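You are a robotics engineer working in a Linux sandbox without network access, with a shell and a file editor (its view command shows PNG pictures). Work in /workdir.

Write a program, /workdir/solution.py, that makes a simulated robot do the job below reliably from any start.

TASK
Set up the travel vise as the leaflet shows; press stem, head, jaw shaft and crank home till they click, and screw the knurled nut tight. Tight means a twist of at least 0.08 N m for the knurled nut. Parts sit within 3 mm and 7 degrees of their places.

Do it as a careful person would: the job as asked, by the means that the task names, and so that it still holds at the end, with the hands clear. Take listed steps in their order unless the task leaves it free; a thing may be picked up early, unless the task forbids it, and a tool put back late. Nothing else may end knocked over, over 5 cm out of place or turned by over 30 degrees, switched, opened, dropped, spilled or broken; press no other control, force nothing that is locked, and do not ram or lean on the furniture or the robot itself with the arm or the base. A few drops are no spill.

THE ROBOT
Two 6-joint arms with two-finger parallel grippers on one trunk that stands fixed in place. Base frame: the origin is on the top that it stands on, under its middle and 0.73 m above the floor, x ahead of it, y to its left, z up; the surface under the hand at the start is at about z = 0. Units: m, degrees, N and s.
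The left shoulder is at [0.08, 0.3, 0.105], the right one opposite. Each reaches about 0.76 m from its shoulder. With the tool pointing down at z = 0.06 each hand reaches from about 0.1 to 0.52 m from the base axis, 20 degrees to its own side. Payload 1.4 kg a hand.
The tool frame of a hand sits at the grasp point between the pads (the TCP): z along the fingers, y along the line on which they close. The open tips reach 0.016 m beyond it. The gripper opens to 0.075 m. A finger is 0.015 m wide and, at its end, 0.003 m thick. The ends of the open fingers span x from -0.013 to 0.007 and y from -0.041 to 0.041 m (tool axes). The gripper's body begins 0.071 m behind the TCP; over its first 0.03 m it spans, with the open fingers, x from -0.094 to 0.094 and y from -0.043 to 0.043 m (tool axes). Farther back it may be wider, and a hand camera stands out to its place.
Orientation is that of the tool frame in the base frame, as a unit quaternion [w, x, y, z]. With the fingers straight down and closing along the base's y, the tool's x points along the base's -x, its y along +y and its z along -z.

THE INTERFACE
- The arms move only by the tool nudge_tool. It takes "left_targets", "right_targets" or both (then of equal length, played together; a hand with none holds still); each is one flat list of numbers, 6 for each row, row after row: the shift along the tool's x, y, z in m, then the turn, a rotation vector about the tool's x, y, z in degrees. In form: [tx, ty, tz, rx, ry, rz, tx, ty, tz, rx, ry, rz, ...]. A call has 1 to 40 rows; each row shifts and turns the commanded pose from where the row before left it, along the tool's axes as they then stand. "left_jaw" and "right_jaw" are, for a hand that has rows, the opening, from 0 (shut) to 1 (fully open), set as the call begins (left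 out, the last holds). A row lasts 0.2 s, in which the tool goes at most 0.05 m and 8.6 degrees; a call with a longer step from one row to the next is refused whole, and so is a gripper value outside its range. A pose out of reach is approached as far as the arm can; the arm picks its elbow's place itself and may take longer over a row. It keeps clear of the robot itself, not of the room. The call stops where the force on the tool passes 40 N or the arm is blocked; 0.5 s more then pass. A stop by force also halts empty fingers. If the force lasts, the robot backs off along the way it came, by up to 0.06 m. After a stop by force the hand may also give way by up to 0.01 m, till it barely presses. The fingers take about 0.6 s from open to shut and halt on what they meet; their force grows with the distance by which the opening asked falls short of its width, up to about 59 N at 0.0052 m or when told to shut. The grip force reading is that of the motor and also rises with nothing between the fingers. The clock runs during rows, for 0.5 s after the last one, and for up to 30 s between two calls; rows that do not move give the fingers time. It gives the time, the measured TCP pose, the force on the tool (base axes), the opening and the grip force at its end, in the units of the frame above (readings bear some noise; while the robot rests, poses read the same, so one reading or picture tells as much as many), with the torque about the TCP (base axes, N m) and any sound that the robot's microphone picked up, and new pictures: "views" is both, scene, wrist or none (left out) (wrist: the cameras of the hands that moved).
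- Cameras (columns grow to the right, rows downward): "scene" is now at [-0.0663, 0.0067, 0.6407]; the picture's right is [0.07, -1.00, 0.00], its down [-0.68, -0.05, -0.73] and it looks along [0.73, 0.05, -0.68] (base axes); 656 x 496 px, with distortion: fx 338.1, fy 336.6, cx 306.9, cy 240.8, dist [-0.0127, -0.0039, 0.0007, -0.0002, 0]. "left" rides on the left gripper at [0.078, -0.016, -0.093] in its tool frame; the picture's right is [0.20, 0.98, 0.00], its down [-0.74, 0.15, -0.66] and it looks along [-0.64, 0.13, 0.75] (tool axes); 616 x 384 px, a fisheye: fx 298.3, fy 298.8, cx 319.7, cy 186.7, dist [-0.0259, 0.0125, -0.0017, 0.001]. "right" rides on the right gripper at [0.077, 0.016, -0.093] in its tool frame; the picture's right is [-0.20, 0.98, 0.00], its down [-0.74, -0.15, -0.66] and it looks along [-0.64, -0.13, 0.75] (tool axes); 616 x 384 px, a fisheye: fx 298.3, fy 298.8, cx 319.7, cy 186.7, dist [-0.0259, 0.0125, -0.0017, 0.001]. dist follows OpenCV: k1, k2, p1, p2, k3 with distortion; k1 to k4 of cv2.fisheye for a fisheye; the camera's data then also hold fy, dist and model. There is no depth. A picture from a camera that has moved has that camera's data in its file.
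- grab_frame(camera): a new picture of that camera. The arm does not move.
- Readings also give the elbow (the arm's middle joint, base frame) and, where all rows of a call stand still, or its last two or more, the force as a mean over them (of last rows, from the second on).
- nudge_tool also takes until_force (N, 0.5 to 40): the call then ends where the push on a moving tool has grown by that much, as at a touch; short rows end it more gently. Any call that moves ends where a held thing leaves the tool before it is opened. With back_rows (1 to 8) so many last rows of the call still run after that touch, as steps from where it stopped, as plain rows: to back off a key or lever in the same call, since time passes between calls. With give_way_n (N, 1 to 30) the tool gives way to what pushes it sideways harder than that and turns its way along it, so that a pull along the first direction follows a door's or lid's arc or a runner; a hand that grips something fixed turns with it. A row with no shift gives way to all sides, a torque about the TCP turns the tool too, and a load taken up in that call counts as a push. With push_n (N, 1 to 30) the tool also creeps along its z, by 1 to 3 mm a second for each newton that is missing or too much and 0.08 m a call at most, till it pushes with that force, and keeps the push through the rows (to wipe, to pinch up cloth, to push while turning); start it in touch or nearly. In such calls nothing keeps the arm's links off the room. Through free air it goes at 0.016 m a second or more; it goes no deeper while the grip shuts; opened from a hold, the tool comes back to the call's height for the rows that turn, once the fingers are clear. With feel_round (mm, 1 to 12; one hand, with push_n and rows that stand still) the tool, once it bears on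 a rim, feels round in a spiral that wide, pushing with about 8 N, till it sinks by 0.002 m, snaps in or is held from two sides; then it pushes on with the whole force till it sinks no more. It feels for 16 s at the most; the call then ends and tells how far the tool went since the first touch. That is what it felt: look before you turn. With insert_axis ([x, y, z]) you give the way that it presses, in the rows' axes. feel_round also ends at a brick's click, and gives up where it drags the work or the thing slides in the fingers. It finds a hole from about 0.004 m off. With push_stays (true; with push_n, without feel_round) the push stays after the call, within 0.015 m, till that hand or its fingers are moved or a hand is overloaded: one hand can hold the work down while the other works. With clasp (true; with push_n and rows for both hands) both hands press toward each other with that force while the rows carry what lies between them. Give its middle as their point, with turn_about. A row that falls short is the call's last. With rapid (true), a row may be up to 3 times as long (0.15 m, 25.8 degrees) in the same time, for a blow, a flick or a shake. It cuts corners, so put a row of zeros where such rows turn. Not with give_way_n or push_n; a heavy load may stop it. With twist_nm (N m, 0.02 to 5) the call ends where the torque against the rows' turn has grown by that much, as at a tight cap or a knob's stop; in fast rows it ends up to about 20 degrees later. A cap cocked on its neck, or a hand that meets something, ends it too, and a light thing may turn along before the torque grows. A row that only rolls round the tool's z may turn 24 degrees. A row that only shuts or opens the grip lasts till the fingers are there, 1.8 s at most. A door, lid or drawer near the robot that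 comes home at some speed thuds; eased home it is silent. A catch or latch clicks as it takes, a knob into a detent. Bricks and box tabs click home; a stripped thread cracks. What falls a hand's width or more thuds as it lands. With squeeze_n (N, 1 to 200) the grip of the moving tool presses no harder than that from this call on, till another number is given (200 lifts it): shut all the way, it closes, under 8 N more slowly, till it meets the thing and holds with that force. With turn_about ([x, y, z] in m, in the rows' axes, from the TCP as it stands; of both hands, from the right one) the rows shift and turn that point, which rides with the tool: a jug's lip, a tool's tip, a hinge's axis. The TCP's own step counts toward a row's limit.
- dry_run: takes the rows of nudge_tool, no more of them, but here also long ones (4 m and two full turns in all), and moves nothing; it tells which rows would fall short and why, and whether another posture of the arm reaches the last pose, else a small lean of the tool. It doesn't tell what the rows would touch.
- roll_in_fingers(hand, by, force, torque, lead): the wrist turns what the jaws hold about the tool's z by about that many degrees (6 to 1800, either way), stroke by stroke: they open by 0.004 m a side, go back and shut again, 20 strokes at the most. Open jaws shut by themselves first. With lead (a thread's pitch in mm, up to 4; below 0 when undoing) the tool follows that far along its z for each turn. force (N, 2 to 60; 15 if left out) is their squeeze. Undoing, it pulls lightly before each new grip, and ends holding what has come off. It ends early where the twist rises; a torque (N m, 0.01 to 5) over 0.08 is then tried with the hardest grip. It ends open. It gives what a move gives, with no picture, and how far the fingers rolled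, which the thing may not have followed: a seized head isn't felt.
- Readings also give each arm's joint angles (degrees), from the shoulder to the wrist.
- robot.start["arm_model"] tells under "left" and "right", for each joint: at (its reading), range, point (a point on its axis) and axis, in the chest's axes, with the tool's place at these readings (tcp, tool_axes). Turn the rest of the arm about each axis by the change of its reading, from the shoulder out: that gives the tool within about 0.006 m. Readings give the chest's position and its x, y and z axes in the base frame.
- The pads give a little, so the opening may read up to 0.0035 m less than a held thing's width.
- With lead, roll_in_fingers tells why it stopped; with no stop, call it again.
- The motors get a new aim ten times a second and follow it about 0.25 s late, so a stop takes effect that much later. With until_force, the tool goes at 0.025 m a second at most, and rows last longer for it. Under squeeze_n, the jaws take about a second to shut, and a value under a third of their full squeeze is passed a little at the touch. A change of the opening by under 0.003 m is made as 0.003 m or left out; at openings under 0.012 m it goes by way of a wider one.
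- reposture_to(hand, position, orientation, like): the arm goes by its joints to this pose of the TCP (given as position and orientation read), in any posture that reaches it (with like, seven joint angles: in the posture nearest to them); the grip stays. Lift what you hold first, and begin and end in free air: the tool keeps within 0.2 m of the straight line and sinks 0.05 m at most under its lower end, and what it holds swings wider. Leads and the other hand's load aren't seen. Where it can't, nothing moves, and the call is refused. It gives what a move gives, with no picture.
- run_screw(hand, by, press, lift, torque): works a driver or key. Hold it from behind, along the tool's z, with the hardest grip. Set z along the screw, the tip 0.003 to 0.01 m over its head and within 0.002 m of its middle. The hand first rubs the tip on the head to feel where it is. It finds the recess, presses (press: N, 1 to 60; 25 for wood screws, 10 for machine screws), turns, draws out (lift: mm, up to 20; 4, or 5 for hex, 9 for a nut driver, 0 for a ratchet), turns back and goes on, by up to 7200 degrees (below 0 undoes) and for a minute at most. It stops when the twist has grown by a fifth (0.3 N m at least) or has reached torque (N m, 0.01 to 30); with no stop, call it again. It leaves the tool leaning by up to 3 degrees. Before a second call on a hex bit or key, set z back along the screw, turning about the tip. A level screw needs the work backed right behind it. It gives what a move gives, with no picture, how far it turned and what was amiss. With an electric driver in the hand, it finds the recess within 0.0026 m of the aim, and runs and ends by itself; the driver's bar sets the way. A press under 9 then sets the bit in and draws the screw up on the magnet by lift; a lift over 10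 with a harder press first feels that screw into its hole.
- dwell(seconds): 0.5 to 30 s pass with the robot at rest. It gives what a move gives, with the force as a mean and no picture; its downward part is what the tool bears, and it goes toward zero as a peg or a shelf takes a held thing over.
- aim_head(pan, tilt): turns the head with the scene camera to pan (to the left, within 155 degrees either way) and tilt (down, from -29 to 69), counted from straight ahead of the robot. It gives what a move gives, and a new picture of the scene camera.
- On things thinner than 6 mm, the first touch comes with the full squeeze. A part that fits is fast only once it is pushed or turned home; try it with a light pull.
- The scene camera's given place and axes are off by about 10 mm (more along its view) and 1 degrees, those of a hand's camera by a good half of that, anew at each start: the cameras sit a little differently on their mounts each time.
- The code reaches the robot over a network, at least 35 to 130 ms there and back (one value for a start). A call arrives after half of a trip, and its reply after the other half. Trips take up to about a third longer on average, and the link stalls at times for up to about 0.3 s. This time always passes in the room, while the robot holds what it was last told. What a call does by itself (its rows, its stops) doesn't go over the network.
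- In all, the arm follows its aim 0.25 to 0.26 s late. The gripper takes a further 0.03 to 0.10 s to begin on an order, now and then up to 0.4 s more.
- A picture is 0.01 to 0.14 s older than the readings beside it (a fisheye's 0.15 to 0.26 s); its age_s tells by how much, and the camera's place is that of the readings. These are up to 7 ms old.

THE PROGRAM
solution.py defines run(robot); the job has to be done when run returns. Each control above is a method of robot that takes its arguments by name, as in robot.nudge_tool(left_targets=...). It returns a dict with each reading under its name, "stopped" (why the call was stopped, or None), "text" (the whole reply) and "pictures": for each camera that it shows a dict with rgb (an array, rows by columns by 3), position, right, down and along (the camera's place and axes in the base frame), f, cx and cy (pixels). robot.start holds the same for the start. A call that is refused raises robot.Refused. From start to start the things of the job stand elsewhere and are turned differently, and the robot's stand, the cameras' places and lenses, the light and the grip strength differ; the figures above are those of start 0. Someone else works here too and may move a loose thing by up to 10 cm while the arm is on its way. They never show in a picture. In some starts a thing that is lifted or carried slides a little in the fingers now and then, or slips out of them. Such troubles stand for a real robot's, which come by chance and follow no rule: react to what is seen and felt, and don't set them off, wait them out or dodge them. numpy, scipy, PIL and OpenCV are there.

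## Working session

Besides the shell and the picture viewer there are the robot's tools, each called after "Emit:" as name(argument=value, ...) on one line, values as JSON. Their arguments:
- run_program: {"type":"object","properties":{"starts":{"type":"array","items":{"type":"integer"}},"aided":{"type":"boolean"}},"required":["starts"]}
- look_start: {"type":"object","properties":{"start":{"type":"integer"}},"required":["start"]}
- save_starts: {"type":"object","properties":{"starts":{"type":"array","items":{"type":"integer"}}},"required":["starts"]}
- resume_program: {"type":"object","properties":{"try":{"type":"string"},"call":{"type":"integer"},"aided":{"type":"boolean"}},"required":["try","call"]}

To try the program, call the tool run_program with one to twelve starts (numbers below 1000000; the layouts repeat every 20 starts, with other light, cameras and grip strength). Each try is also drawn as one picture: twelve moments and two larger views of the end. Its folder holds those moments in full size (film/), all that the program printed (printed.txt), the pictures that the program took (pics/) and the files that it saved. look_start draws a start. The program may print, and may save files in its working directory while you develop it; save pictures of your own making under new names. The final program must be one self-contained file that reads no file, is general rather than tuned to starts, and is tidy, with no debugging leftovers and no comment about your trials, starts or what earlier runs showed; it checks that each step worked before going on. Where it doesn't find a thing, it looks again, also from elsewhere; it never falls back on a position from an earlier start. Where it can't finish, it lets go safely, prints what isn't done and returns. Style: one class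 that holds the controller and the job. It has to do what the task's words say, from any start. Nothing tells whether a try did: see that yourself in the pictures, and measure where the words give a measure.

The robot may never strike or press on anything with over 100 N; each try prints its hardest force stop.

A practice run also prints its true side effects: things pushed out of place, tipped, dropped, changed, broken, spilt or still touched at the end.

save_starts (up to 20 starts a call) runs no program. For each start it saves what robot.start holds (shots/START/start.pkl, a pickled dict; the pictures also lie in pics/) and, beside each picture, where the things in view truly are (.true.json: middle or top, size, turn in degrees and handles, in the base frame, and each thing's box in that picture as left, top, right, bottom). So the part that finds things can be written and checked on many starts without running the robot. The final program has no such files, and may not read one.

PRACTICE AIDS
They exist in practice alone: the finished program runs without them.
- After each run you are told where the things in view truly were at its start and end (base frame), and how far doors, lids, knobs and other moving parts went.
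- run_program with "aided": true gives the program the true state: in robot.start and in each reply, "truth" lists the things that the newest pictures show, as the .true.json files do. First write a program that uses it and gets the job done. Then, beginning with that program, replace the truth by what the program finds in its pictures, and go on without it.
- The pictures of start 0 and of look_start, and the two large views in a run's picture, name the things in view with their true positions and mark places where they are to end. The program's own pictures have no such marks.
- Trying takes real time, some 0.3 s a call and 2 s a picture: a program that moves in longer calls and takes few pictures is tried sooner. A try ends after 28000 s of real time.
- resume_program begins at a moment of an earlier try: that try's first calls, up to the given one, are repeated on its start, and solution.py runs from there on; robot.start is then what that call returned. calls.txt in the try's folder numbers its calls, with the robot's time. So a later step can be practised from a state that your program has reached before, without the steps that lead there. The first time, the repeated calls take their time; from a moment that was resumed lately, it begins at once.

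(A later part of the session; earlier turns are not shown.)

View /workdir/v/m0.png

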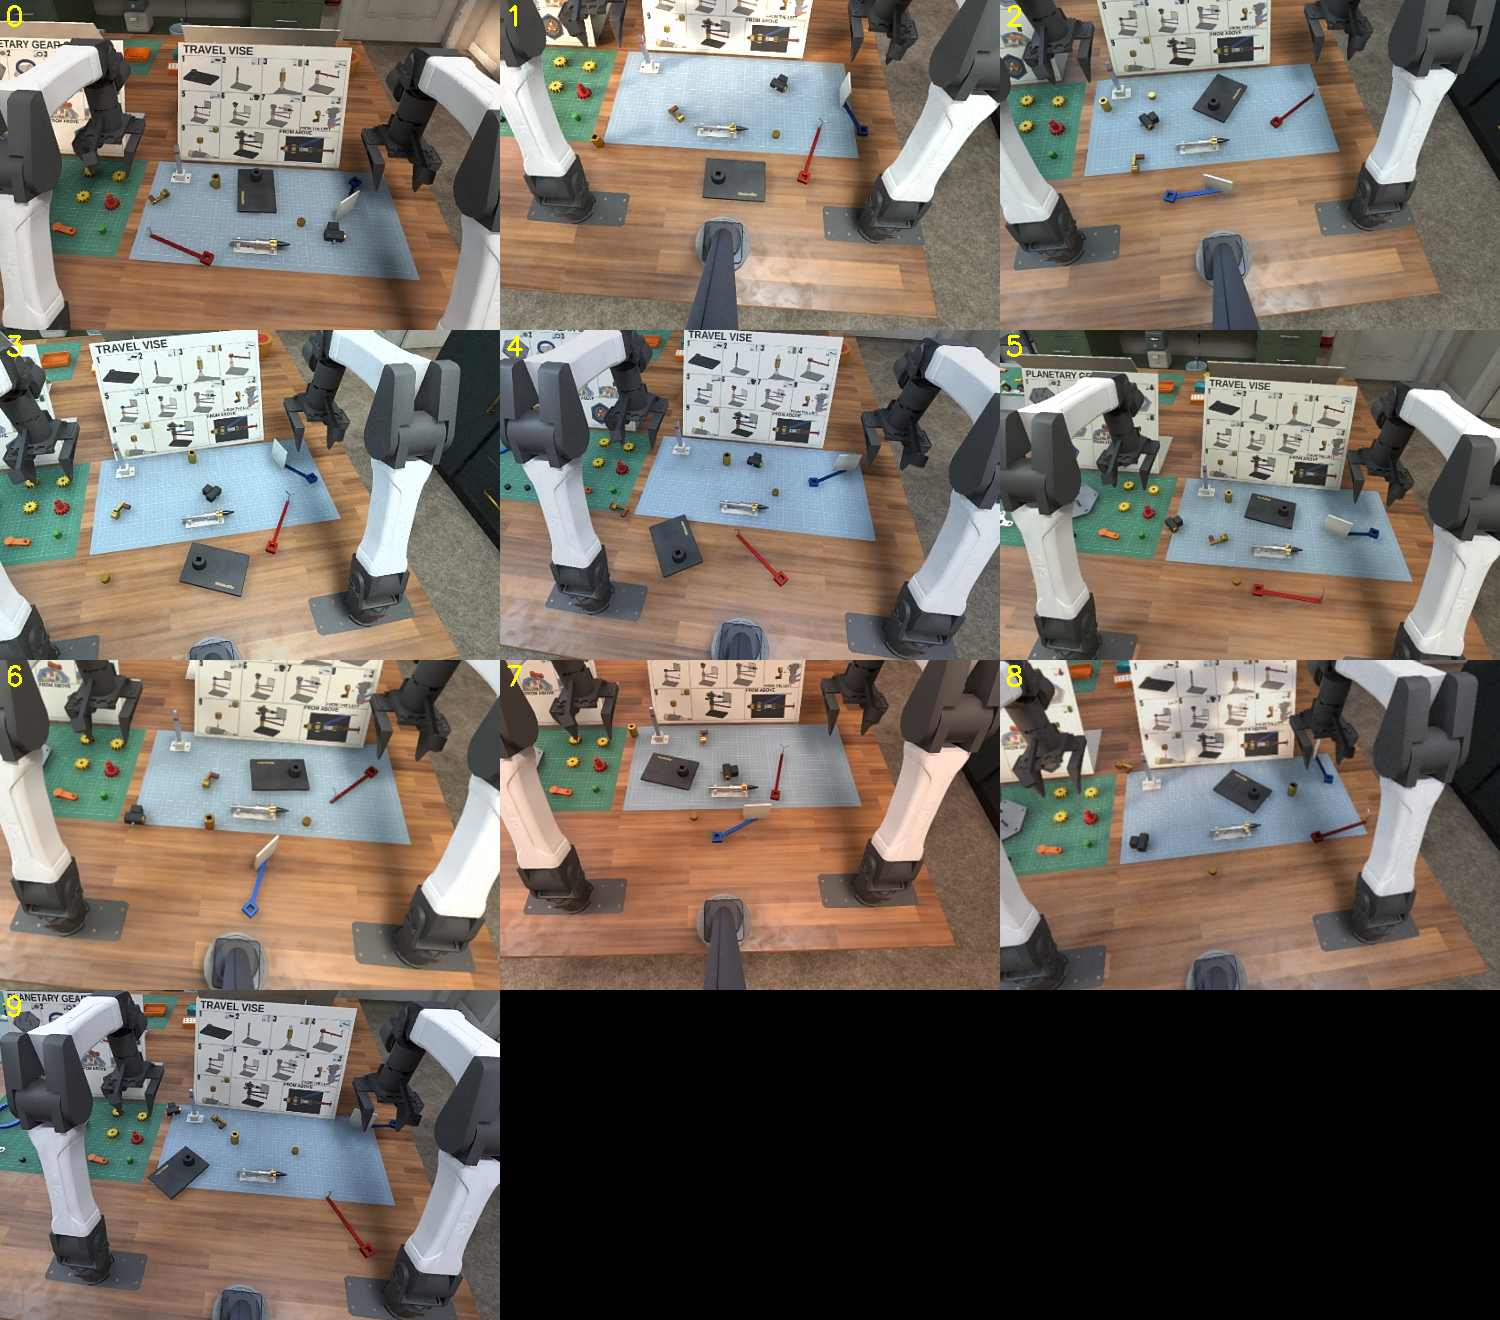

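View /workdir/v/m10.png

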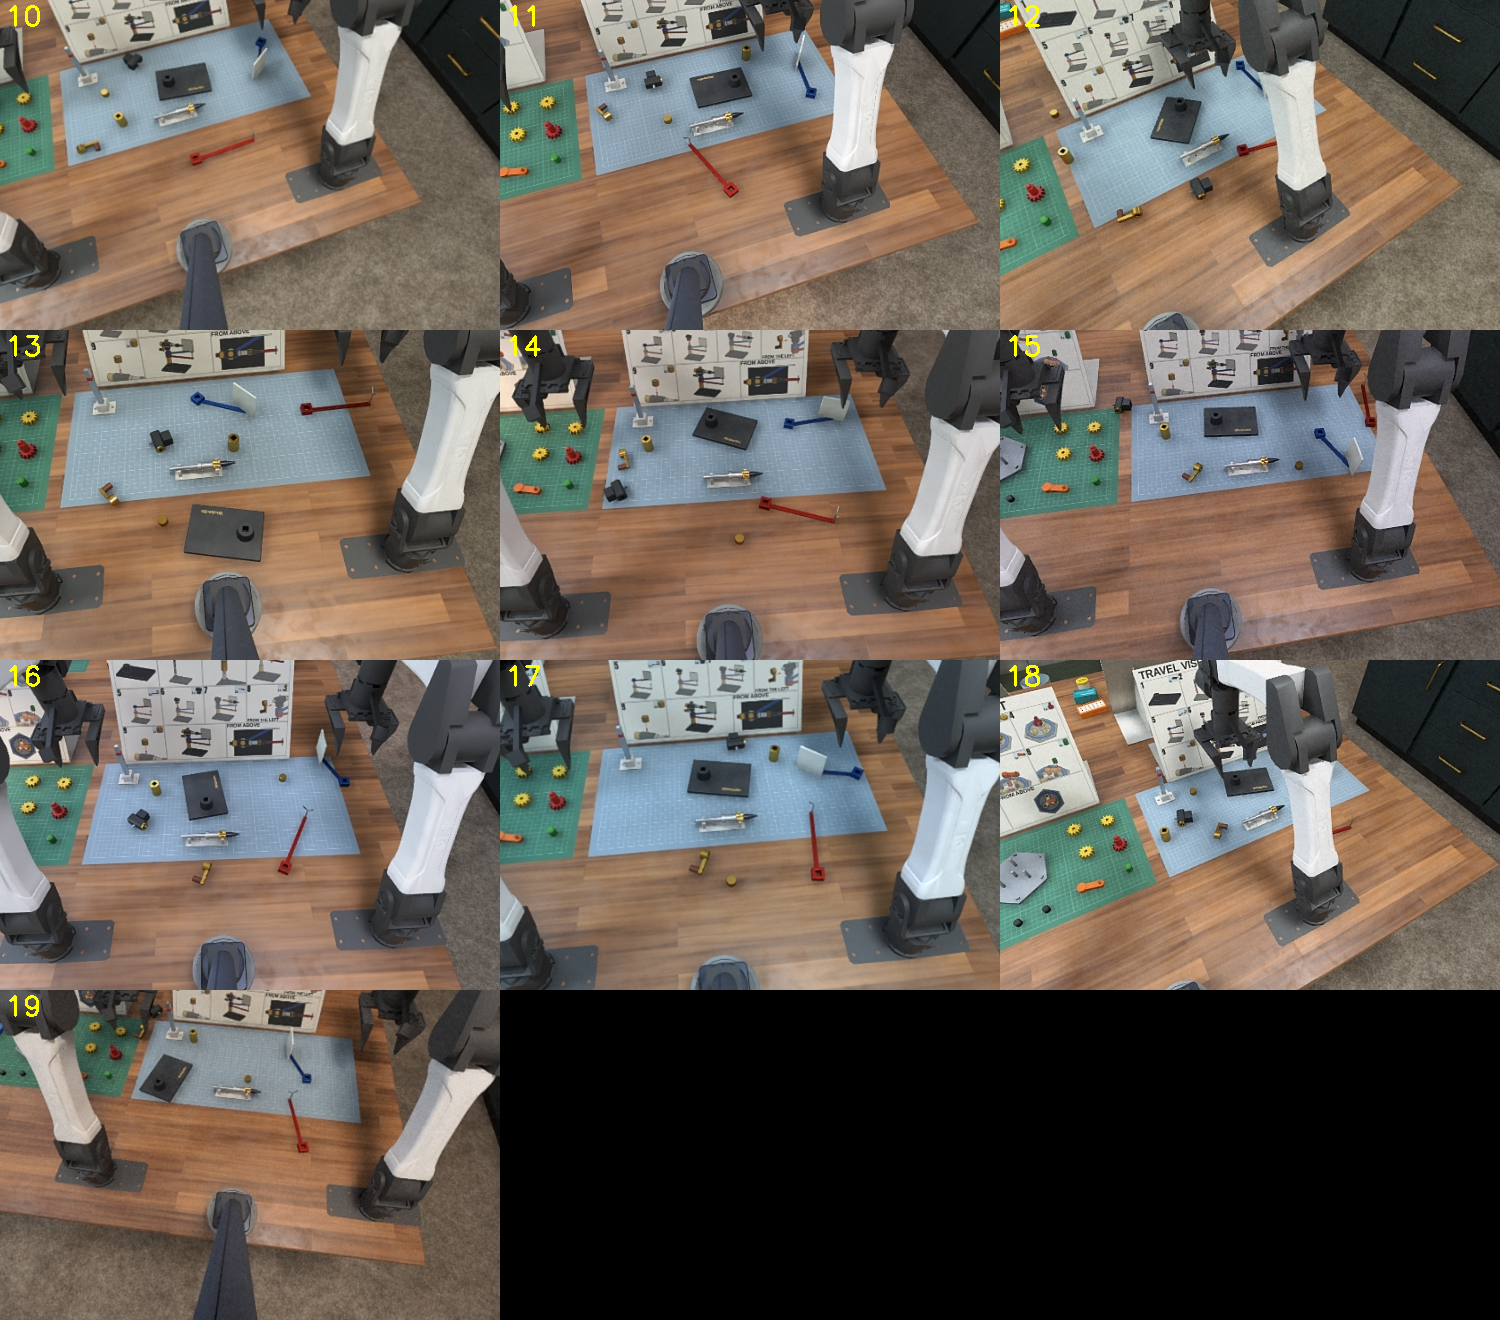

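Emit:
look_start(start=1)

```text
t: 0.0
left_position: [0.3972, 0.2965, 0.126]
left_orientation: [-0.007, 0.0, 1.0, -0.003]
left_force: [0.0, -0.7, 1.0]
left_ft_torque: [-0.01, -0.02, -0.01]
left_gripper_width: 0.075
left_grasp_force: 0.0
left_joint angles: [0.4, 25.4, 0.0, 73.3, 82.1, 89.7, 0.4]
left_elbow: [0.193, 0.2991, 0.3432]
right_position: [0.3954, -0.2966, 0.1272]
right_orientation: [-0.011, -0.001, 1.0, 0.001]
right_force: [0.5, -0.2, 0.6]
right_ft_torque: [-0.02, -0.03, 0.01]
right_gripper_width: 0.075
right_grasp_force: 0.0
right_joint angles: [0.5, 25.5, 0.0, 73.0, 82.8, 89.9, 0.4]
right_elbow: [0.1932, -0.2991, 0.3428]
chest position: [0.0001, -0.0, 0.1051]
chest axes: [[1.0, 0.0, 0.0], [0.0, 1.0, 0.0], [0.0, 0.0, 1.0]]
head pan, tilt: [4.4, 61.9]
pictures: runs/002_start1/pics/000_scene.png, runs/002_start1/pics/000_right.png, runs/002_start1/pics/000_left.png
```

```bash
mkdir -p /workdir/dev && cd /workdir && cat > dev/kin.py <<'EOF'
import numpy as np, pickle
from scipy.spatial.transform import Rotation as Rot
class Arm:
    def __init__(s, start, side):
        m=start['arm_model'][side]
        keep=[0,1,3,4,5,6]
        s.at=np.radians(np.array(m['at'])[keep]); s.rng=np.radians(np.array(m['range'])[keep])
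        s.c=np.array(start['chest position'])
        s.pt=np.array(m['point'])[keep]+s.c; s.ax=np.array(m['axis'])[keep]
        s.ax/=np.linalg.norm(s.ax,axis=1)[:,None]
        s.tcp=np.array(m['tcp'])+s.c; s.R=Rot.from_matrix(np.array(m['tool_axes']).T).as_matrix()
    def fk(s,q,jac=False):
        R=np.eye(3); t=np.zeros(3); P=[];A=[]
        for i in range(6):
            P.append(R@s.pt[i]+t); A.append(R@s.ax[i])
            r=Rot.from_rotvec(s.ax[i]*(q[i]-s.at[i])).as_matrix()
            t=t+R@(s.pt[i]-r@s.pt[i]); R=R@r
        p=R@s.tcp+t
        if jac:
            P=np.array(P);A=np.array(A)
            return p,R@s.R,np.vstack([np.cross(A,p-P).T,A.T]),P
        return p,R@s.R
    def ik(s,p,R,q0=None):
        q=s.at.copy() if q0 is None else q0.copy()
        for _ in range(60):
            pp,RR,J,P=s.fk(q,True)
            e=np.r_[p-pp,0.3*Rot.from_matrix(R@RR.T).as_rotvec()]
            if np.linalg.norm(e)<2e-4: break
            J[3:]*=0.3
            d=np.linalg.solve(J.T@J+1e-4*np.eye(6),J.T@e)
            d*=min(1,0.4/np.abs(d).max())
            q=np.clip(q+d,s.rng[:,0],s.rng[:,1])
        return q,np.linalg.norm(e)
EOF
cat > dev/t1.py <<'EOF'
import sys; sys.path.insert(0,'/workdir/dev')
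from kin import *
d=pickle.load(open('/workdir/shots/0/start.pkl','rb'))
a=Arm(d,'left')
D=np.diag([-1.,1,-1])
print(np.degrees(a.at))
for z in [0.01,0.06,0.12,0.17,0.22,0.27,0.32]:
  s=''
  for r in np.arange(0.05,0.7,0.05):
    q,e=a.ik(np.array([0.06+r,0.3,z]),D)
    s+=' %.2f:%s'%(r,'%4.0f'%np.degrees(q[3]) if e<1e-3 else '  --')
  print(z,s)
# horizontal tool
for pitch in [30,45,60,90]:
 print('pitch',pitch)
 for z in [0.05,0.13,0.2]:
  s=''
  for r in np.arange(0.15,0.8,0.05):
    q,e=a.ik(np.array([0.06+r,0.3,z]),Rot.from_euler('y',-pitch,degrees=True).as_matrix()@D)
    s+=' %.2f:%s'%(r,'%4.0f'%np.degrees(q[3]) if e<1e-3 else '  --')
  print(z,s)
EOF
python3 dev/t1.py
```

```text
[ 0.35 25.21 75.1  80.37 89.79  0.41]
0.01  0.05:  64 0.10:  54 0.15:  49 0.20:  48 0.25:  49 0.30:  52 0.35:  57 0.40:  65 0.45:  77 0.50:  -- 0.55:  -- 0.60:  -- 0.65:  --
0.06  0.05:  76 0.10:  68 0.15:  63 0.20:  61 0.25:  61 0.30:  63 0.35:  68 0.40:  75 0.45:  -- 0.50:  -- 0.55:  -- 0.60:  -- 0.65:  --
0.12  0.05:  -- 0.10:  82 0.15:  77 0.20:  75 0.25:  74 0.30:  76 0.35:  81 0.40:  -- 0.45:  -- 0.50:  -- 0.55:  -- 0.60:  -- 0.65:  --
0.17  0.05:  -- 0.10:  -- 0.15:  88 0.20:  86 0.25:  86 0.30:  -- 0.35:  -- 0.40:  -- 0.45:  -- 0.50:  -- 0.55:  -- 0.60:  -- 0.65:  --
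0.22  0.05:  -- 0.10:  -- 0.15:  -- 0.20:  -- 0.25:  -- 0.30:  -- 0.35:  -- 0.40:  -- 0.45:  -- 0.50:  -- 0.55:  -- 0.60:  -- 0.65:  --
0.27  0.05:  -- 0.10:  -- 0.15:  -- 0.20:  -- 0.25:  -- 0.30:  -- 0.35:  -- 0.40:  -- 0.45:  -- 0.50:  -- 0.55:  -- 0.60:  -- 0.65:  --
0.32  0.05:  -- 0.10:  -- 0.15:  -- 0.20:  -- 0.25:  -- 0.30:  -- 0.35:  -- 0.40:  -- 0.45:  -- 0.50:  -- 0.55:  -- 0.60:  -- 0.65:  --
pitch 30
0.05  0.15:  48 0.20:  37 0.25:  30 0.30:  26 0.35:  26 0.40:  27 0.45:  31 0.50:  36 0.55:  46 0.60:  -- 0.65:  -- 0.70:  -- 0.75:  --
0.13  0.15:  63 0.20:  55 0.25:  49 0.30:  45 0.35:  44 0.40:  45 0.45:  48 0.50:  55 0.55:  72 0.60:  -- 0.65:  -- 0.70:  -- 0.75:  --
0.2  0.15:  76 0.20:  69 0.25:  64 0.30:  61 0.35:  60 0.40:  62 0.45:  66 0.50:  80 0.55:  -- 0.60:  -- 0.65:  -- 0.70:  -- 0.75:  --
pitch 45
0.05  0.15:  47 0.20:  28 0.25:  15 0.30:   7 0.35:   4 0.40:   3 0.45:   5 0.50:   9 0.55:  15 0.60:  23 0.65:  40 0.70:  -- 0.75:  --
0.13  0.15:  57 0.20:  45 0.25:  35 0.30:  28 0.35:  24 0.40:  23 0.45:  23 0.50:  26 0.55:  32 0.60:  42 0.65:  -- 0.70:  -- 0.75:  --
0.2  0.15:  66 0.20:  57 0.25:  49 0.30:  44 0.35:  40 0.40:  39 0.45:  39 0.50:  42 0.55:  50 0.60:  -- 0.65:  -- 0.70:  -- 0.75:  --
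pitch 60
0.05  0.15:  -- 0.20:  25 0.25:  -0 0.30: -15 0.35: -22 0.40: -23 0.45: -22 0.50: -19 0.55: -14 0.60:  -8 0.65:   1 0.70:  15 0.75:  --
0.13  0.15:  52 0.20:  35 0.25:  21 0.30:  10 0.35:   2 0.40:  -1 0.45:  -2 0.50:  -1 0.55:   2 0.60:   8 0.65:  17 0.70:  -- 0.75:  --
0.2  0.15:  57 0.20:  45 0.25:  34 0.30:  25 0.35:  19 0.40:  15 0.45:  14 0.50:  15 0.55:  17 0.60:  23 0.65:  37 0.70:  -- 0.75:  --
pitch 90
0.05  0.15:  -- 0.20:  -- 0.25:  -- 0.30:  -- 0.35:  -- 0.40:  -- 0.45:  -- 0.50: -81 0.55: -74 0.60: -66 0.65: -58 0.70: -48 0.75: -34
0.13  0.15:  -- 0.20:  -- 0.25:  -- 0.30:  -- 0.35: -59 0.40: -64 0.45: -64 0.50: -61 0.55: -57 0.60: -52 0.65: -45 0.70: -36 0.75: -23
0.2  0.15:  -- 0.20:  -- 0.25:   1 0.30: -18 0.35: -32 0.40: -40 0.45: -43 0.50: -43 0.55: -41 0.60: -38 0.65: -32 0.70: -24 0.75:  -8
```

```bash
cd /workdir && cat > solution.py <<'EOF'
import numpy as np, os, sys, time, pickle
from scipy.spatial.transform import Rotation as Rot
D=np.diag([-1.,1,-1])
def Rz(a): return Rot.from_euler('z',a,degrees=True).as_matrix()
def Ry(a): return Rot.from_euler('y',a,degrees=True).as_matrix()
def q2R(q): return Rot.from_quat([q[1],q[2],q[3],q[0]]).as_matrix()
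class C:
    def __init__(s,robot):
        s.r=robot; s.last=robot.start
        s.cmd={h:(np.array(s.last[h+'_position']),q2R(s.last[h+'_orientation'])) for h in('left','right')}
    def pose(s,h): return np.array(s.last[h+'_position']),q2R(s.last[h+'_orientation'])
    def move(s,h,p,R,v=0.03,views='none',**kw):
        p0,R0=s.cmd[h]; p=np.array(p,float)
        rv=Rot.from_matrix(R0.T@R).as_rotvec()
        n=int(max(1,np.ceil(np.linalg.norm(p-p0)/v),np.ceil(np.degrees(np.linalg.norm(rv))/8)))
        rows=[]
        for i in range(n):
            Ri=R0@Rot.from_rotvec(rv*i/n).as_matrix()
            rows+=list(Ri.T@(p-p0)/n)+list(np.degrees(rv)/n)
        rows+=[0]*12
        s.last=s.r.nudge_tool(**{h+'_targets':[float(x) for x in rows]},views=views,**kw)
        s.cmd[h]=(p,R)
        pm,Rm=s.pose(h)
        print(h,'err',np.round((pm-p)*1000,1),np.round(np.degrees(Rot.from_matrix(Rm@R.T).as_rotvec()),1),s.last['stopped'],s.last[h+'_force'],s.last['t'])
def run(robot):
    print(os.getcwd(),os.listdir('.'),os.path.exists('/workdir/dev/kin.py'),os.cpu_count(),sys.version)
    print([a for a in dir(robot) if not a.startswith('_')])
    print(robot.start.get('truth'))
    c=C(robot)
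    t=time.time()
    c.move('right',[0.36,-0.25,0.2],D)
    print(c.last['text'])
    for p,pitch in [([0.47,-0.1,0.2],55),([0.5,-0.08,0.17],50),([0.5,0.0,0.17],50),([0.5,-0.1,0.1],45),([0.5,-0.02,0.1],45)]:
        c.move('right',p,Rz(8)@Ry(-pitch)@D,views='wrist')
    print(c.last['text'])
    print(time.time()-t)
    open('x.txt','w').write('hi')
EOF
```

```text
(no output)
```

Emit:
run_program(starts=[0], aided=true)

```text
start 0: the program ran to its end; ended at 10 s after 6 calls; force stops 0; side effects: none; picture: runs/003_start0/film.png
truly, at the start (base frame, m): vise pedestal middle [0.458, -0.019, 0.016], turned -177.0 degrees; brass sleeve middle [0.467, 0.079, 0.018], turned -114.0 degrees; bobbin rest middle [0.292, 0.137, 0.023], turned 70.0 degrees; sight screen middle [0.45, -0.23, 0.033], turned 129.0 degrees; square stem middle [0.485, 0.17, 0.06], turned -90.0 degrees; vise head middle [0.345, -0.186, 0.011], turned -93.0 degrees; jaw shaft middle [0.305, -0.03, 0.024], turned 90.0 degrees; rotary crank middle [0.421, 0.211, 0.008], turned 131.0 degrees; knurled nut middle [0.373, -0.12, 0.007], turned -169.0 degrees; sun gear middle [0.39, 0.315, 0.021], turned -80.0 degrees; crank knob middle [0.318, 0.312, 0.01], turned -90.0 degrees; planet gear middle [0.475, 0.325, 0.006], turned -67.0 degrees; planet gear middle [0.405, 0.39, 0.006], turned -44.0 degrees; crank arm middle [0.314, 0.397, 0.009], turned -102.0 degrees; planet gear middle [0.485, 0.405, 0.006], turned -90.0 degrees; pin cap middle [0.303, 0.49, 0.006], turned -90.0 degrees
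truly, at the end (base frame, m): vise pedestal middle [0.458, -0.019, 0.016], turned -177.0 degrees; brass sleeve middle [0.467, 0.079, 0.018], turned -114.0 degrees; bobbin rest middle [0.292, 0.137, 0.023], turned 70.0 degrees; sight screen middle [0.45, -0.23, 0.033], turned 129.0 degrees; square stem middle [0.485, 0.17, 0.06], turned -90.0 degrees; vise head middle [0.345, -0.186, 0.011], turned -93.0 degrees; jaw shaft middle [0.305, -0.03, 0.024], turned 90.0 degrees; rotary crank middle [0.421, 0.211, 0.008], turned 131.0 degrees; knurled nut middle [0.373, -0.12, 0.007], turned -169.0 degrees; sun gear middle [0.39, 0.315, 0.021], turned -80.0 degrees; travel vise leaflet middle [0.644, -0.02, 0.133], turned -90.0 degrees; crank knob middle [0.318, 0.312, 0.01], turned -90.0 degrees; planet gear middle [0.475, 0.325, 0.006], turned -67.0 degrees; planet gear middle [0.405, 0.39, 0.006], turned -44.0 degrees; crank arm middle [0.314, 0.397, 0.009], turned -102.0 degrees; planet gear middle [0.485, 0.405, 0.006], turned -90.0 degrees
'size': [0.034, 0.034, 0.012], 'yaw': -90.0, 'tilt': 0, 'foot_top_z': [0.0, 0.012]}, {'name': 'pin cap', 'centre': [0.303, 0.49, 0.006], 'size': [0.014, 0.014, 0.012], 'yaw': -90.0, 'tilt': 0, 'foot_top_z': [0.0, 0.012]}]
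right err [ 17.7 -23.6 -43.3] [0.2 1.  0. ] None [1.1, 0.4, 1.1] 1.2
t: 1.2
left_position: [0.3973, 0.297, 0.1193]
left_orientation: [-0.006, 0.0, 1.0, -0.002]
left_force: [0.5, -0.4, 0.7]
left_ft_torque: [0.0, 0.01, 0.0]
left_gripper_width: 0.0751
left_grasp_force: 0.0
left_joint angles: [0.4, 25.2, 0.0, 75.1, 80.4, 89.8, 0.4]
left_elbow: [0.1919, 0.2992, 0.3441]
right_position: [0.3777, -0.2736, 0.1567]
right_orientation: [-0.009, 0.0, 1.0, 0.002]
right_force: [1.1, 0.4, 1.1]
right_ft_torque: [-0.02, 0.01, -0.02]
right_gripper_width: 0.0751
right_grasp_force: 0.1
right_joint angles: [4.0, 22.0, 0.0, 71.2, 87.8, 89.7, 4.0]
right_elbow: [0.178, -0.2921, 0.35]
right hand out of reach, approached as far as the arm can: row 3 (row 3: joint 4 at its end (1 is at the shoulder); short by 0.025 m and 0.0 degrees)
right joints allow a turn about the tool's z of: [120.0, -130.0]
chest position: [-0.0, 0.0, 0.1051]
chest axes: [[1.0, 0.0, 0.0], [0.0, 1.0, 0.0], [0.0, 0.0, 1.0]]
head pan, tilt: [4.0, 43.0]
right err [ 18.8 -22.4 -41.3] [ 0.3  0.9 -0.2] None [1.1, 0.9, 0.3] 3.5
right err [ 19.  -25.2 -39.6] [ 0.  -0.   0.1] None [-1.2, -0.1, -0.6] 4.9
right err [ 18.9 -25.6 -37.4] [0.3 0.1 0.3] None [-0.8, -1.6, -0.2] 6.5
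right err [ 18.1 -22.8 -44.3] [-0.2  0.8 -0.4] None [1.2, 0.7, -0.1] 8.5
right err [ 18.7 -26.6 -39.8] [ 0.2  0.4 -0.1] None [-3.9, -1.4, 0.1] 10.1
t: 10.1
left_position: [0.3973, 0.2969, 0.1193]
left_orientation: [-0.006, 0.0, 1.0, -0.002]
left_force: [-0.5, 0.3, 0.4]
left_mean force: [-0.09, -0.36, 0.14]
left_ft_torque: [0.03, 0.01, 0.0]
left_gripper_width: 0.0751
left_grasp_force: 0.1
left_joint angles: [0.4, 25.2, 0.0, 75.1, 80.4, 89.8, 0.4]
left_elbow: [0.1919, 0.2992, 0.3441]
right_position: [0.5187, -0.0466, 0.0602]
right_orientation: [0.379, -0.063, 0.923, 0.028]
right_force: [-3.9, -1.4, 0.1]
right_mean force: [-2.1, -1.15, -0.38]
right_ft_torque: [0.03, -0.04, -0.02]
right_gripper_width: 0.0751
right_grasp_force: 0.0
right_joint angles: [32.8, 30.1, 0.0, 89.5, 18.4, 107.0, 18.3]
right_elbow: [0.188, -0.2169, 0.333]
right joints allow a turn about the tool's z of: [100.0, -140.0]
chest position: [-0.0, 0.0, 0.1051]
chest axes: [[1.0, 0.0, 0.0], [0.0, 1.0, 0.0], [0.0, 0.0, 1.0]]
head pan, tilt: [4.0, 43.0]
5.449696063995361
```

```bash
cd /workdir; ls -R runs/003_start0 | head -50; head -c 1200 runs/003_start0/printed.txt; cat runs/003_start0/calls.txt | cut -c1-200; python3 -c "
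import cv2,glob,numpy as np
fs=sorted(glob.glob('runs/003_start0/pics/*right.png'));print(fs)
ims=[cv2.imread(f)[::-1,::-1] for f in fs[-4:]]
cv2.imwrite('v/a.png',cv2.resize(np.vstack([np.hstack(ims[:2]),np.hstack(ims[2:])]),None,fx=1.5,fy=1.5,interpolation=cv2.INTER_CUBIC))
"
```

```text
runs/003_start0:
calls.txt
film
film.png
pics
printed.txt
solution.py
x.txt

runs/003_start0/film:
00_0s.png
01_0s.png
02_0s.png
03_7s.png
04_7s.png
05_7s.png
06_7s.png
07_7s.png
08_7s.png
09_10s.png
10_10s.png
11_10s.png

runs/003_start0/pics:
000_left.json
000_left.png
000_right.json
000_right.png
000_scene.json
000_scene.png
002_right.json
002_right.png
003_right.json
003_right.png
004_right.json
004_right.png
006_right.json
006_right.png
007_right.json
007_right.png
/workdir/runs/003_start0 ['.link', 'solution.py', 'printed.txt', 'pics'] True 2 3.13.15 (main, Aug  5 2026, 12:25:43) [GCC 15.3.0]
['Refused', 'start']
[{'name': 'vise pedestal', 'centre': [0.458, -0.019, 0.016], 'size': [0.13, 0.09, 0.032], 'yaw': -177.0, 'tilt': 0, 'foot_top_z': [0.0, 0.032]}, {'name': 'brass sleeve', 'centre': [0.467, 0.079, 0.018], 'size': [0.022, 0.022, 0.036], 'yaw': -114.0, 'tilt': 0, 'foot_top_z': [0.0, 0.036]}, {'name': 'bobbin rest', 'centre': [0.292, 0.137, 0.023], 'size': [0.149, 0.025, 0.045], 'yaw': 70.0, 'tilt': 0, 'foot_top_z': [0.0, 0.046]}, {'name': 'sight screen', 'centre': [0.45, -0.23, 0.033], 'size': [0.133, 0.059, 0.066], 'yaw': 129.0, 'tilt': 0, 'foot_top_z': [0.0, 0.066]}, {'name': 'square stem', 'centre': [0.485, 0.17, 0.06], 'size': [0.01, 0.01, 0.112], 'yaw': -90.0, 'tilt': 0, 'foot_top_z': [0.004, 0.116]}, {'name': 'vise head', 'centre': [0.345, -0.186, 0.011], 'size': [0.038, 0.022, 0.046], 'yaw': -93.0, 'tilt': 90, 'foot_top_z': [0.0, 0.022]}, {'name': 'jaw shaft', 'centre':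 [0.305, -0.03, 0.024], 'size': [0.018, 0.018, 0.121], 'yaw': 90.0, 'tilt': 90, 'foot_top_z': [0.015, 0.033]}, {'name': 'rotary crank', 'centre': [0.421, 0.211, 0.1 1.2 s nudge_tool
2 3.5 s nudge_tool
3 4.9 s nudge_tool
4 6.5 s nudge_tool
5 8.5 s nudge_tool
6 10.1 s nudge_tool
['runs/003_start0/pics/000_right.png', 'runs/003_start0/pics/002_right.png', 'runs/003_start0/pics/003_right.png', 'runs/003_start0/pics/004_right.png', 'runs/003_start0/pics/006_right.png', 'runs/003_start0/pics/007_right.png']
```

View /workdir/v/a.png

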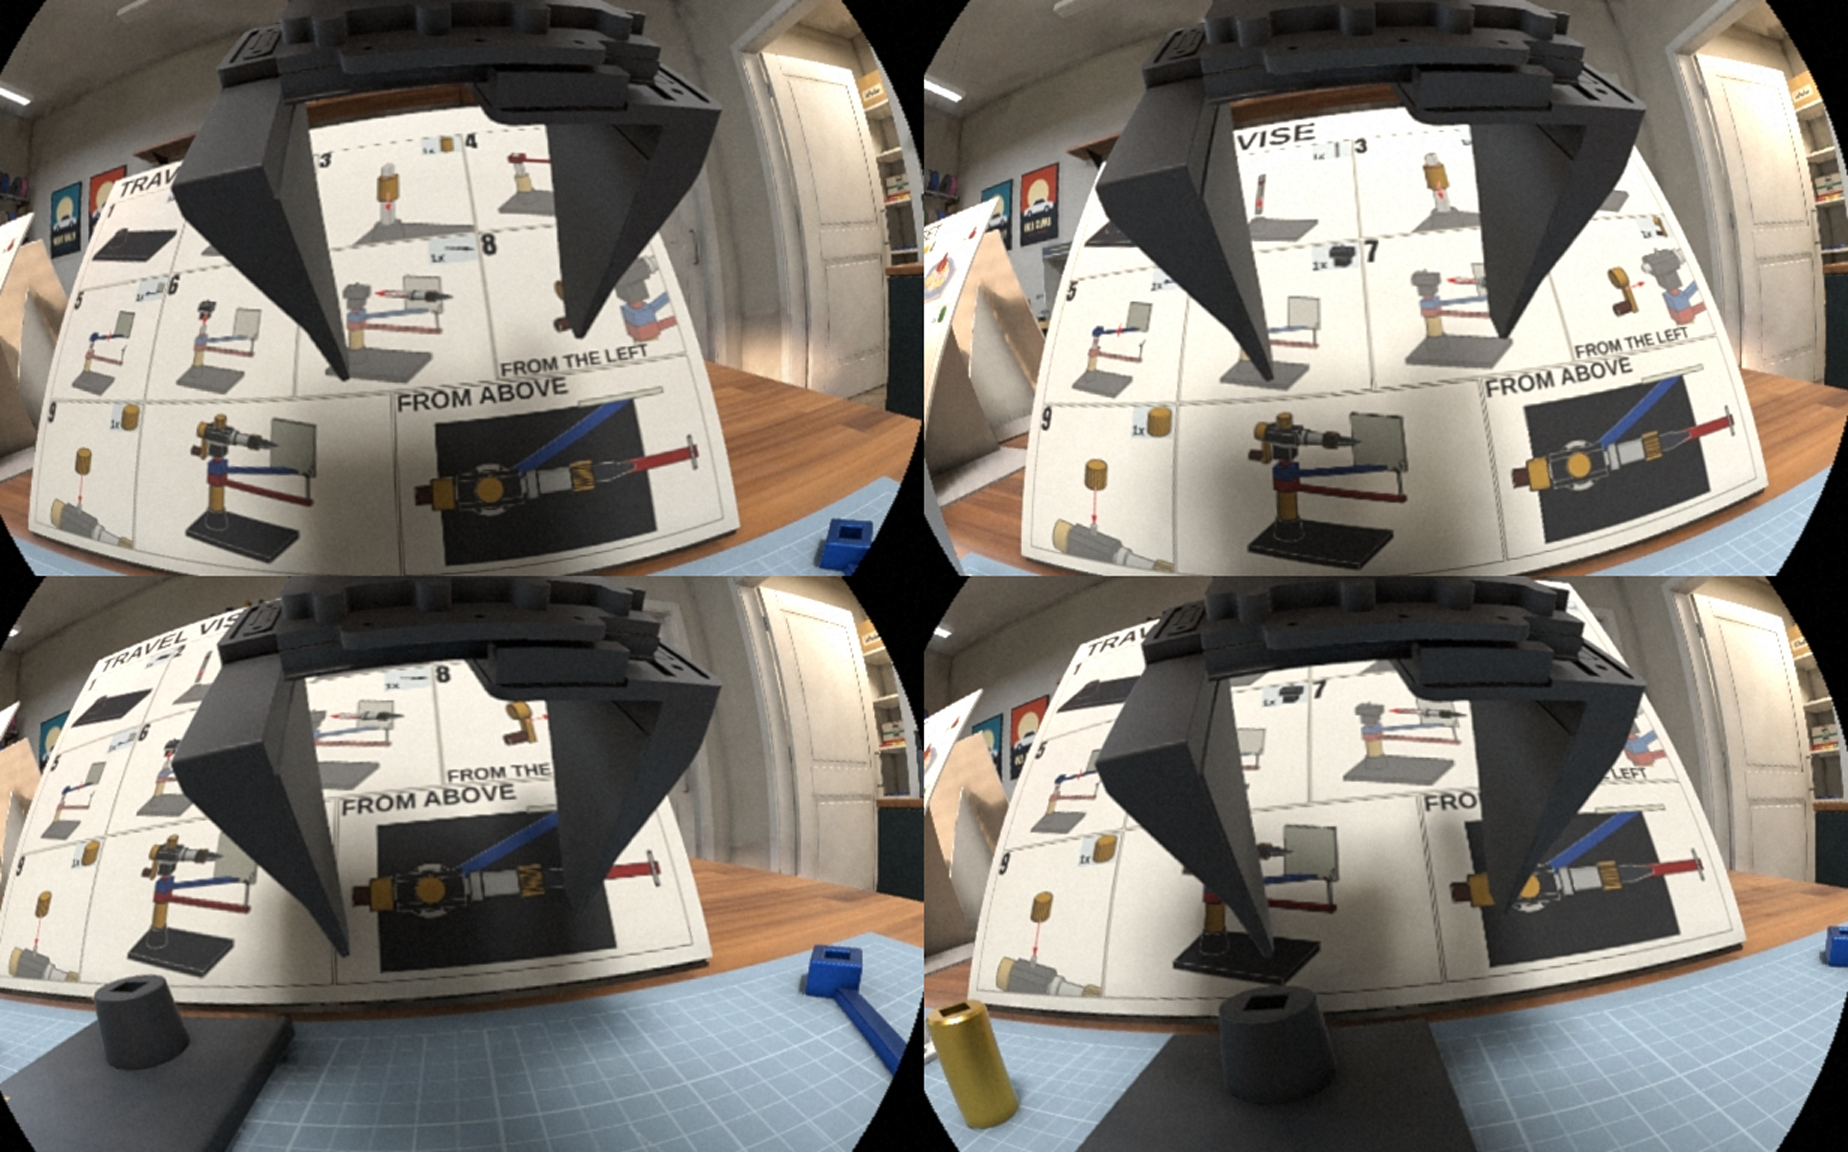

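```bash
cd /workdir && cat > dev/lib0.py <<'EOF'
import numpy as np, os, sys, time, pickle
from scipy.spatial.transform import Rotation as Rot
from kin import Arm
D=np.diag([-1.,1,-1])
def Rz(a): return Rot.from_euler('z',a,degrees=True).as_matrix()
def Ry(a): return Rot.from_euler('y',a,degrees=True).as_matrix()
def Rx(a): return Rot.from_euler('x',a,degrees=True).as_matrix()
def q2R(q): return Rot.from_quat([q[1],q[2],q[3],q[0]]).as_matrix()
class C:
    def __init__(s,robot):
        s.r=robot; s.last=robot.start; s.log=[]
        s.arm={h:Arm(robot.start,h) for h in('left','right')}
        s.cmd={h:(np.array(s.last[h+'_position']),q2R(s.last[h+'_orientation'])) for h in('left','right')}
    def pose(s,h): return np.array(s.last[h+'_position']),q2R(s.last[h+'_orientation'])
    def q(s,h): return np.radians(np.array(s.last[h+'_joint angles'])[[0,1,3,4,5,6]])
    def ok(s,h,p,R,m=3):
        a=s.arm[h]; q,e=a.ik(np.array(p,float),R,s.q(h))
        return e<5e-4 and np.all(q>a.rng[:,0]+np.radians(m)) and np.all(q<a.rng[:,1]-np.radians(m))
    def move(s,h,p,R,v=0.03,views='none',joint=False,quiet=False,still=2,**kw):
        p0,R0=s.cmd[h]; p=np.array(p,float)
        rv=Rot.from_matrix(R0.T@R).as_rotvec()
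        n=int(max(1,np.ceil(np.linalg.norm(p-p0)/v),np.ceil(np.degrees(np.linalg.norm(rv))/7)))
        if joint:
            a=s.arm[h]; q0,_=a.ik(p0,R0,s.q(h)); q1,_=a.ik(p,R,q0); n=int(n*1.3)+1
            P=[(p0,R0)]+[a.fk(q0+(q1-q0)*i/n) for i in range(1,n)]+[(p,R)]
        else: P=[(p0+(p-p0)*i/n,R0@Rot.from_rotvec(rv*i/n).as_matrix()) for i in range(n+1)]
        rows=[]
        for (a_,A),(b,B) in zip(P,P[1:]):
            rows+=list(A.T@(b-a_))+list(np.degrees(Rot.from_matrix(A.T@B).as_rotvec()))
        rows+=[0]*6*still
        while len(rows)>240:
            s.r.nudge_tool(**{h+'_targets':[float(x) for x in rows[:240]]}); rows=rows[240:]
        s.last=s.r.nudge_tool(**{h+'_targets':[float(x) for x in rows]},views=views,**kw)
        s.cmd[h]=(p,R)
        pm,Rm=s.pose(h)
        s.log.append(dict(h=h,cmd=(p,R),rep=s.last))
        if not quiet: print(h,'err',np.round((pm-p)*1000,1),np.round(np.degrees(Rot.from_matrix(Rm@R.T).as_rotvec()),1),s.last['stopped'],s.last[h+'_force'],s.last['t'],'OOR' if 'out of reach' in s.last['text'] else '')
    def save(s,f='log.pkl'): pickle.dump(dict(start=s.r.start,log=s.log),open(f,'wb'))
EOF
cat > solution.py <<'EOF'
import sys; sys.path.insert(0,'/workdir/dev')
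from lib0 import *
def run(robot):
    c=C(robot)
    T={t['name']:t for t in robot.start['truth']}
    c.move('right',[0.3,-0.3,0.13],D)
    p=np.array([0.3,-0.3,0.13])
    for ax in range(3):
        for d in [1]*8+[-1]*12+[1]*4:
            p=p.copy();p[ax]+=d*0.001
            c.move('right',p,D,still=0,quiet=True)
            print(ax,d,np.round((c.pose('right')[0]-[0.3,-0.3,0.13])*1000,1),c.last['right_force'],c.last['right_joint angles'])
    for h,names in [('right',['vise head','knurled nut','jaw shaft','sight screen','vise pedestal']),('left',['rotary crank','bobbin rest','brass sleeve','square stem'])]:
      for n in names:
        ctr=np.array(T[n]['centre']); b=np.array([0.06,0.3 if h=='left' else -0.3])
        az=np.degrees(np.arctan2(ctr[1]-b[1],ctr[0]-b[0]))
        zz={'vise head':0.05,'knurled nut':0.04,'jaw shaft':0.06,'sight screen':0.1,'vise pedestal':0.06,'rotary crank':0.05,'bobbin rest':0.07,'brass sleeve':0.065,'square stem':0.145}[n]
        for yaw,pitch in [(-100,0),(-50,10),(0,25),(50,10),(100,0)]:
            if n=='square stem': pitch=25
            R=Rz(az+yaw)@Ry(-pitch)@D
            p=np.array([ctr[0],ctr[1],zz])+Rz(az+yaw)@[0.02 if pitch<20 else 0,0,0]
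            if not c.ok(h,p,R): print('no',n,yaw); continue
            c.move(h,p,R,views='wrist',joint=True); c.log[-1]['name']=n
        pp,RR=c.cmd[h]; c.move(h,[pp[0],pp[1],0.15],Rz(az)@Ry(-25)@D,joint=True)
      c.move(h,[0.3,b[1],0.14],D,joint=True)
    c.save()
EOF
```

```text
(no output)
```

Emit:
run_program(starts=[0], aided=true)

```text
start 0: the program ran to its end; ended at 257 s after 125 calls; force stops 0; side effects: none; picture: runs/004_start0/film.png
truly, at the start (base frame, m): vise pedestal middle [0.458, -0.019, 0.016], turned -177.0 degrees; brass sleeve middle [0.467, 0.079, 0.018], turned -114.0 degrees; bobbin rest middle [0.292, 0.137, 0.023], turned 70.0 degrees; sight screen middle [0.45, -0.23, 0.033], turned 129.0 degrees; square stem middle [0.485, 0.17, 0.06], turned -90.0 degrees; vise head middle [0.345, -0.186, 0.011], turned -93.0 degrees; jaw shaft middle [0.305, -0.03, 0.024], turned 90.0 degrees; rotary crank middle [0.421, 0.211, 0.008], turned 131.0 degrees; knurled nut middle [0.373, -0.12, 0.007], turned -169.0 degrees; sun gear middle [0.39, 0.315, 0.021], turned -80.0 degrees; crank knob middle [0.318, 0.312, 0.01], turned -90.0 degrees; planet gear middle [0.475, 0.325, 0.006], turned -67.0 degrees; planet gear middle [0.405, 0.39, 0.006], turned -44.0 degrees; crank arm middle [0.314, 0.397, 0.009], turned -102.0 degrees; planet gear middle [0.485, 0.405, 0.006], turned -90.0 degrees; pin cap middle [0.303, 0.49, 0.006], turned -90.0 degrees
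truly, at the end (base frame, m): vise pedestal middle [0.458, -0.019, 0.016], turned -177.0 degrees; brass sleeve middle [0.467, 0.079, 0.018], turned -114.0 degrees; bobbin rest middle [0.292, 0.137, 0.023], turned 70.0 degrees; sight screen middle [0.413, -0.296, 0.033], turned 159.0 degrees; square stem middle [0.485, 0.17, 0.06], turned -90.0 degrees; vise head middle [0.345, -0.186, 0.011], turned -93.0 degrees; jaw shaft middle [0.305, -0.03, 0.024], turned 90.0 degrees; rotary crank middle [0.421, 0.211, 0.008], turned 131.0 degrees; knurled nut middle [0.373, -0.12, 0.007], turned -169.0 degrees; crank knob middle [0.318, 0.312, 0.01], turned -90.0 degrees; sun gear middle [0.39, 0.315, 0.021], turned -80.0 degrees; crank arm middle [0.314, 0.397, 0.009], turned -102.0 degrees; planet gear middle [0.405, 0.39, 0.006], turned -44.0 degrees; planet gear middle [0.475, 0.325, 0.006], turned -67.0 degrees; pin cap middle [0.303, 0.49, 0.006], turned -90.0 degrees; planet gear middle [0.485, 0.405, 0.006], turned -90.0 degrees
None [-0.4, 0.2, -0.1] 131.1 
right err [-0.9 -0.7  0.3] [ 0.2  0.  -0.2] None [-0.8, -0.3, -0.6] 134.3 
right err [-0.1 -1.8 -2.3] [-0.3  0.3 -0.3] None [1.0, -0.1, 0.6] 137.5 
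right err [ 0.6 -2.2  0.1] [-0.1 -0.1 -0.5] None [-1.0, -0.6, -0.3] 140.7 
right err [ 0.3  0.1 -3.3] [ 0.2  0.3 -0.2] None [1.3, 0.1, 0.4] 143.9 
right err [ 0.3  0.1 -0.8] [0.1 0.3 0.5] None [0.6, 1.2, 0.9] 148.9 
right err [ 1.8 -2.7  1. ] [ 0.  -0.4  0.1] None [-1.9, -0.5, -0.7] 153.1 
no vise pedestal -50
right err [ 0.9 -0.9 -3. ] [-0.3  0.7 -0.5] None [0.8, 0.9, 0.8] 158.0 
no vise pedestal 50
right err [ 1.5 -0.9  0.8] [ 0.1 -0.  -0.4] None [-1.9, -2.3, -0.5] 163.0 
right err [ 0.5  1.9 -5.7] [-0.5  0.6  0.5] None [0.7, 0.3, 0.8] 168.0 
right err [ 1.  -0.1 -2.3] [-0.2  0.1  0. ] None [1.5, 0.4, 0.1] 172.0 
left err [ 0.3 -0.3  0.7] [ 0.4 -0.   0.4] None [2.4, -0.6, -0.1] 177.6 
left err [-11.5 -14.9   2.4] [-2.   1.8 -3.1] None [-3.3, -3.3, 1.6] 180.8 
left err [  4.5 -70.    5. ] [ -9.5  -2.9 -14.7] None [0.8, -18.2, -0.6] 184.0 
left err [ 23.7 -23.4  12.5] [-5.9 -5.6 -0.8] None [2.4, -3.6, 2.2] 187.2 
left err [ 1.8 -0.5  0. ] [ 0.4  0.1 -0.4] None [0.1, 0.2, 0.7] 190.3 
left err [-0.7  0.6 -1.4] [0.1 0.6 0.3] None [1.6, -0.2, 1.3] 195.4 
left err [ 1.8 -0.3  0.6] [-0.1 -0.   0.1] None [-1.3, 1.5, -0.7] 201.2 
left err [-1.2  1.1  0.9] [ 0.5 -0.2 -0.5] None [0.2, 0.4, -0.5] 204.3 
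left err [ 0.  -1.4  0.1] [-0.2  0.3 -0.4] None [1.1, -0.4, 0.3] 207.5 
left err [-1.1 -1.1  0.4] [-0.2 -0.2 -0.5] None [-1.3, -0.7, -1.2] 210.7 
left err [ 1.  -0.3  0.3] [ 0.3 -0.1 -0.5] None [0.0, 0.1, -0.7] 213.9 
left err [-1.9  0.5 -2. ] [0.5 0.8 0.2] None [-0.4, 0.2, -0.6] 218.9 
left err [-0.8 -1.1  1.9] [-0.3 -0.4  0.3] None [-2.3, 0.7, 0.1] 223.7 
left err [ 0.1 -0.6  3. ] [ 0.1 -0.5 -0.3] None [-0.7, -0.5, 0.7] 226.9 
left err [-0.9 -2.3 -1.9] [ 0.3  0.5 -0.5] None [0.5, -0.3, -0.3] 230.1 
left err [-0.  -1.   3.2] [-0.4 -0.2 -0.6] None [0.0, -0.3, -0.7] 233.2 
left err [44.  -3.9 13.2] [ -1.2 -11.1  -1.2] None [9.2, -0.3, 4.8] 236.4 
left err [-0.3  0.3 -2.3] [0.3 0.6 0.4] None [0.6, -1.0, 0.1] 241.4 
no square stem -100
left err [-0.1 -0.3  2.4] [ 0.2 -0.5  0.1] None [-0.9, 0.3, -0.5] 244.0 
left err [ 1.2  0.3 -0.5] [ 0.3  0.5 -0.4] None [1.4, 0.3, 1.3] 247.2 
left err [0.2 0.5 1.3] [-0.4  0.1 -0.1] None [0.0, 1.0, -1.4] 250.4 
no square stem 100
left err [-0.3 -1.3 -1.6] [0.4 0.4 0.1] None [0.1, 0.0, 0.8] 253.6 
left err [0.4 0.1 1.2] [0.1 0.  0. ] None [1.0, -0.2, -0.3] 256.7
```

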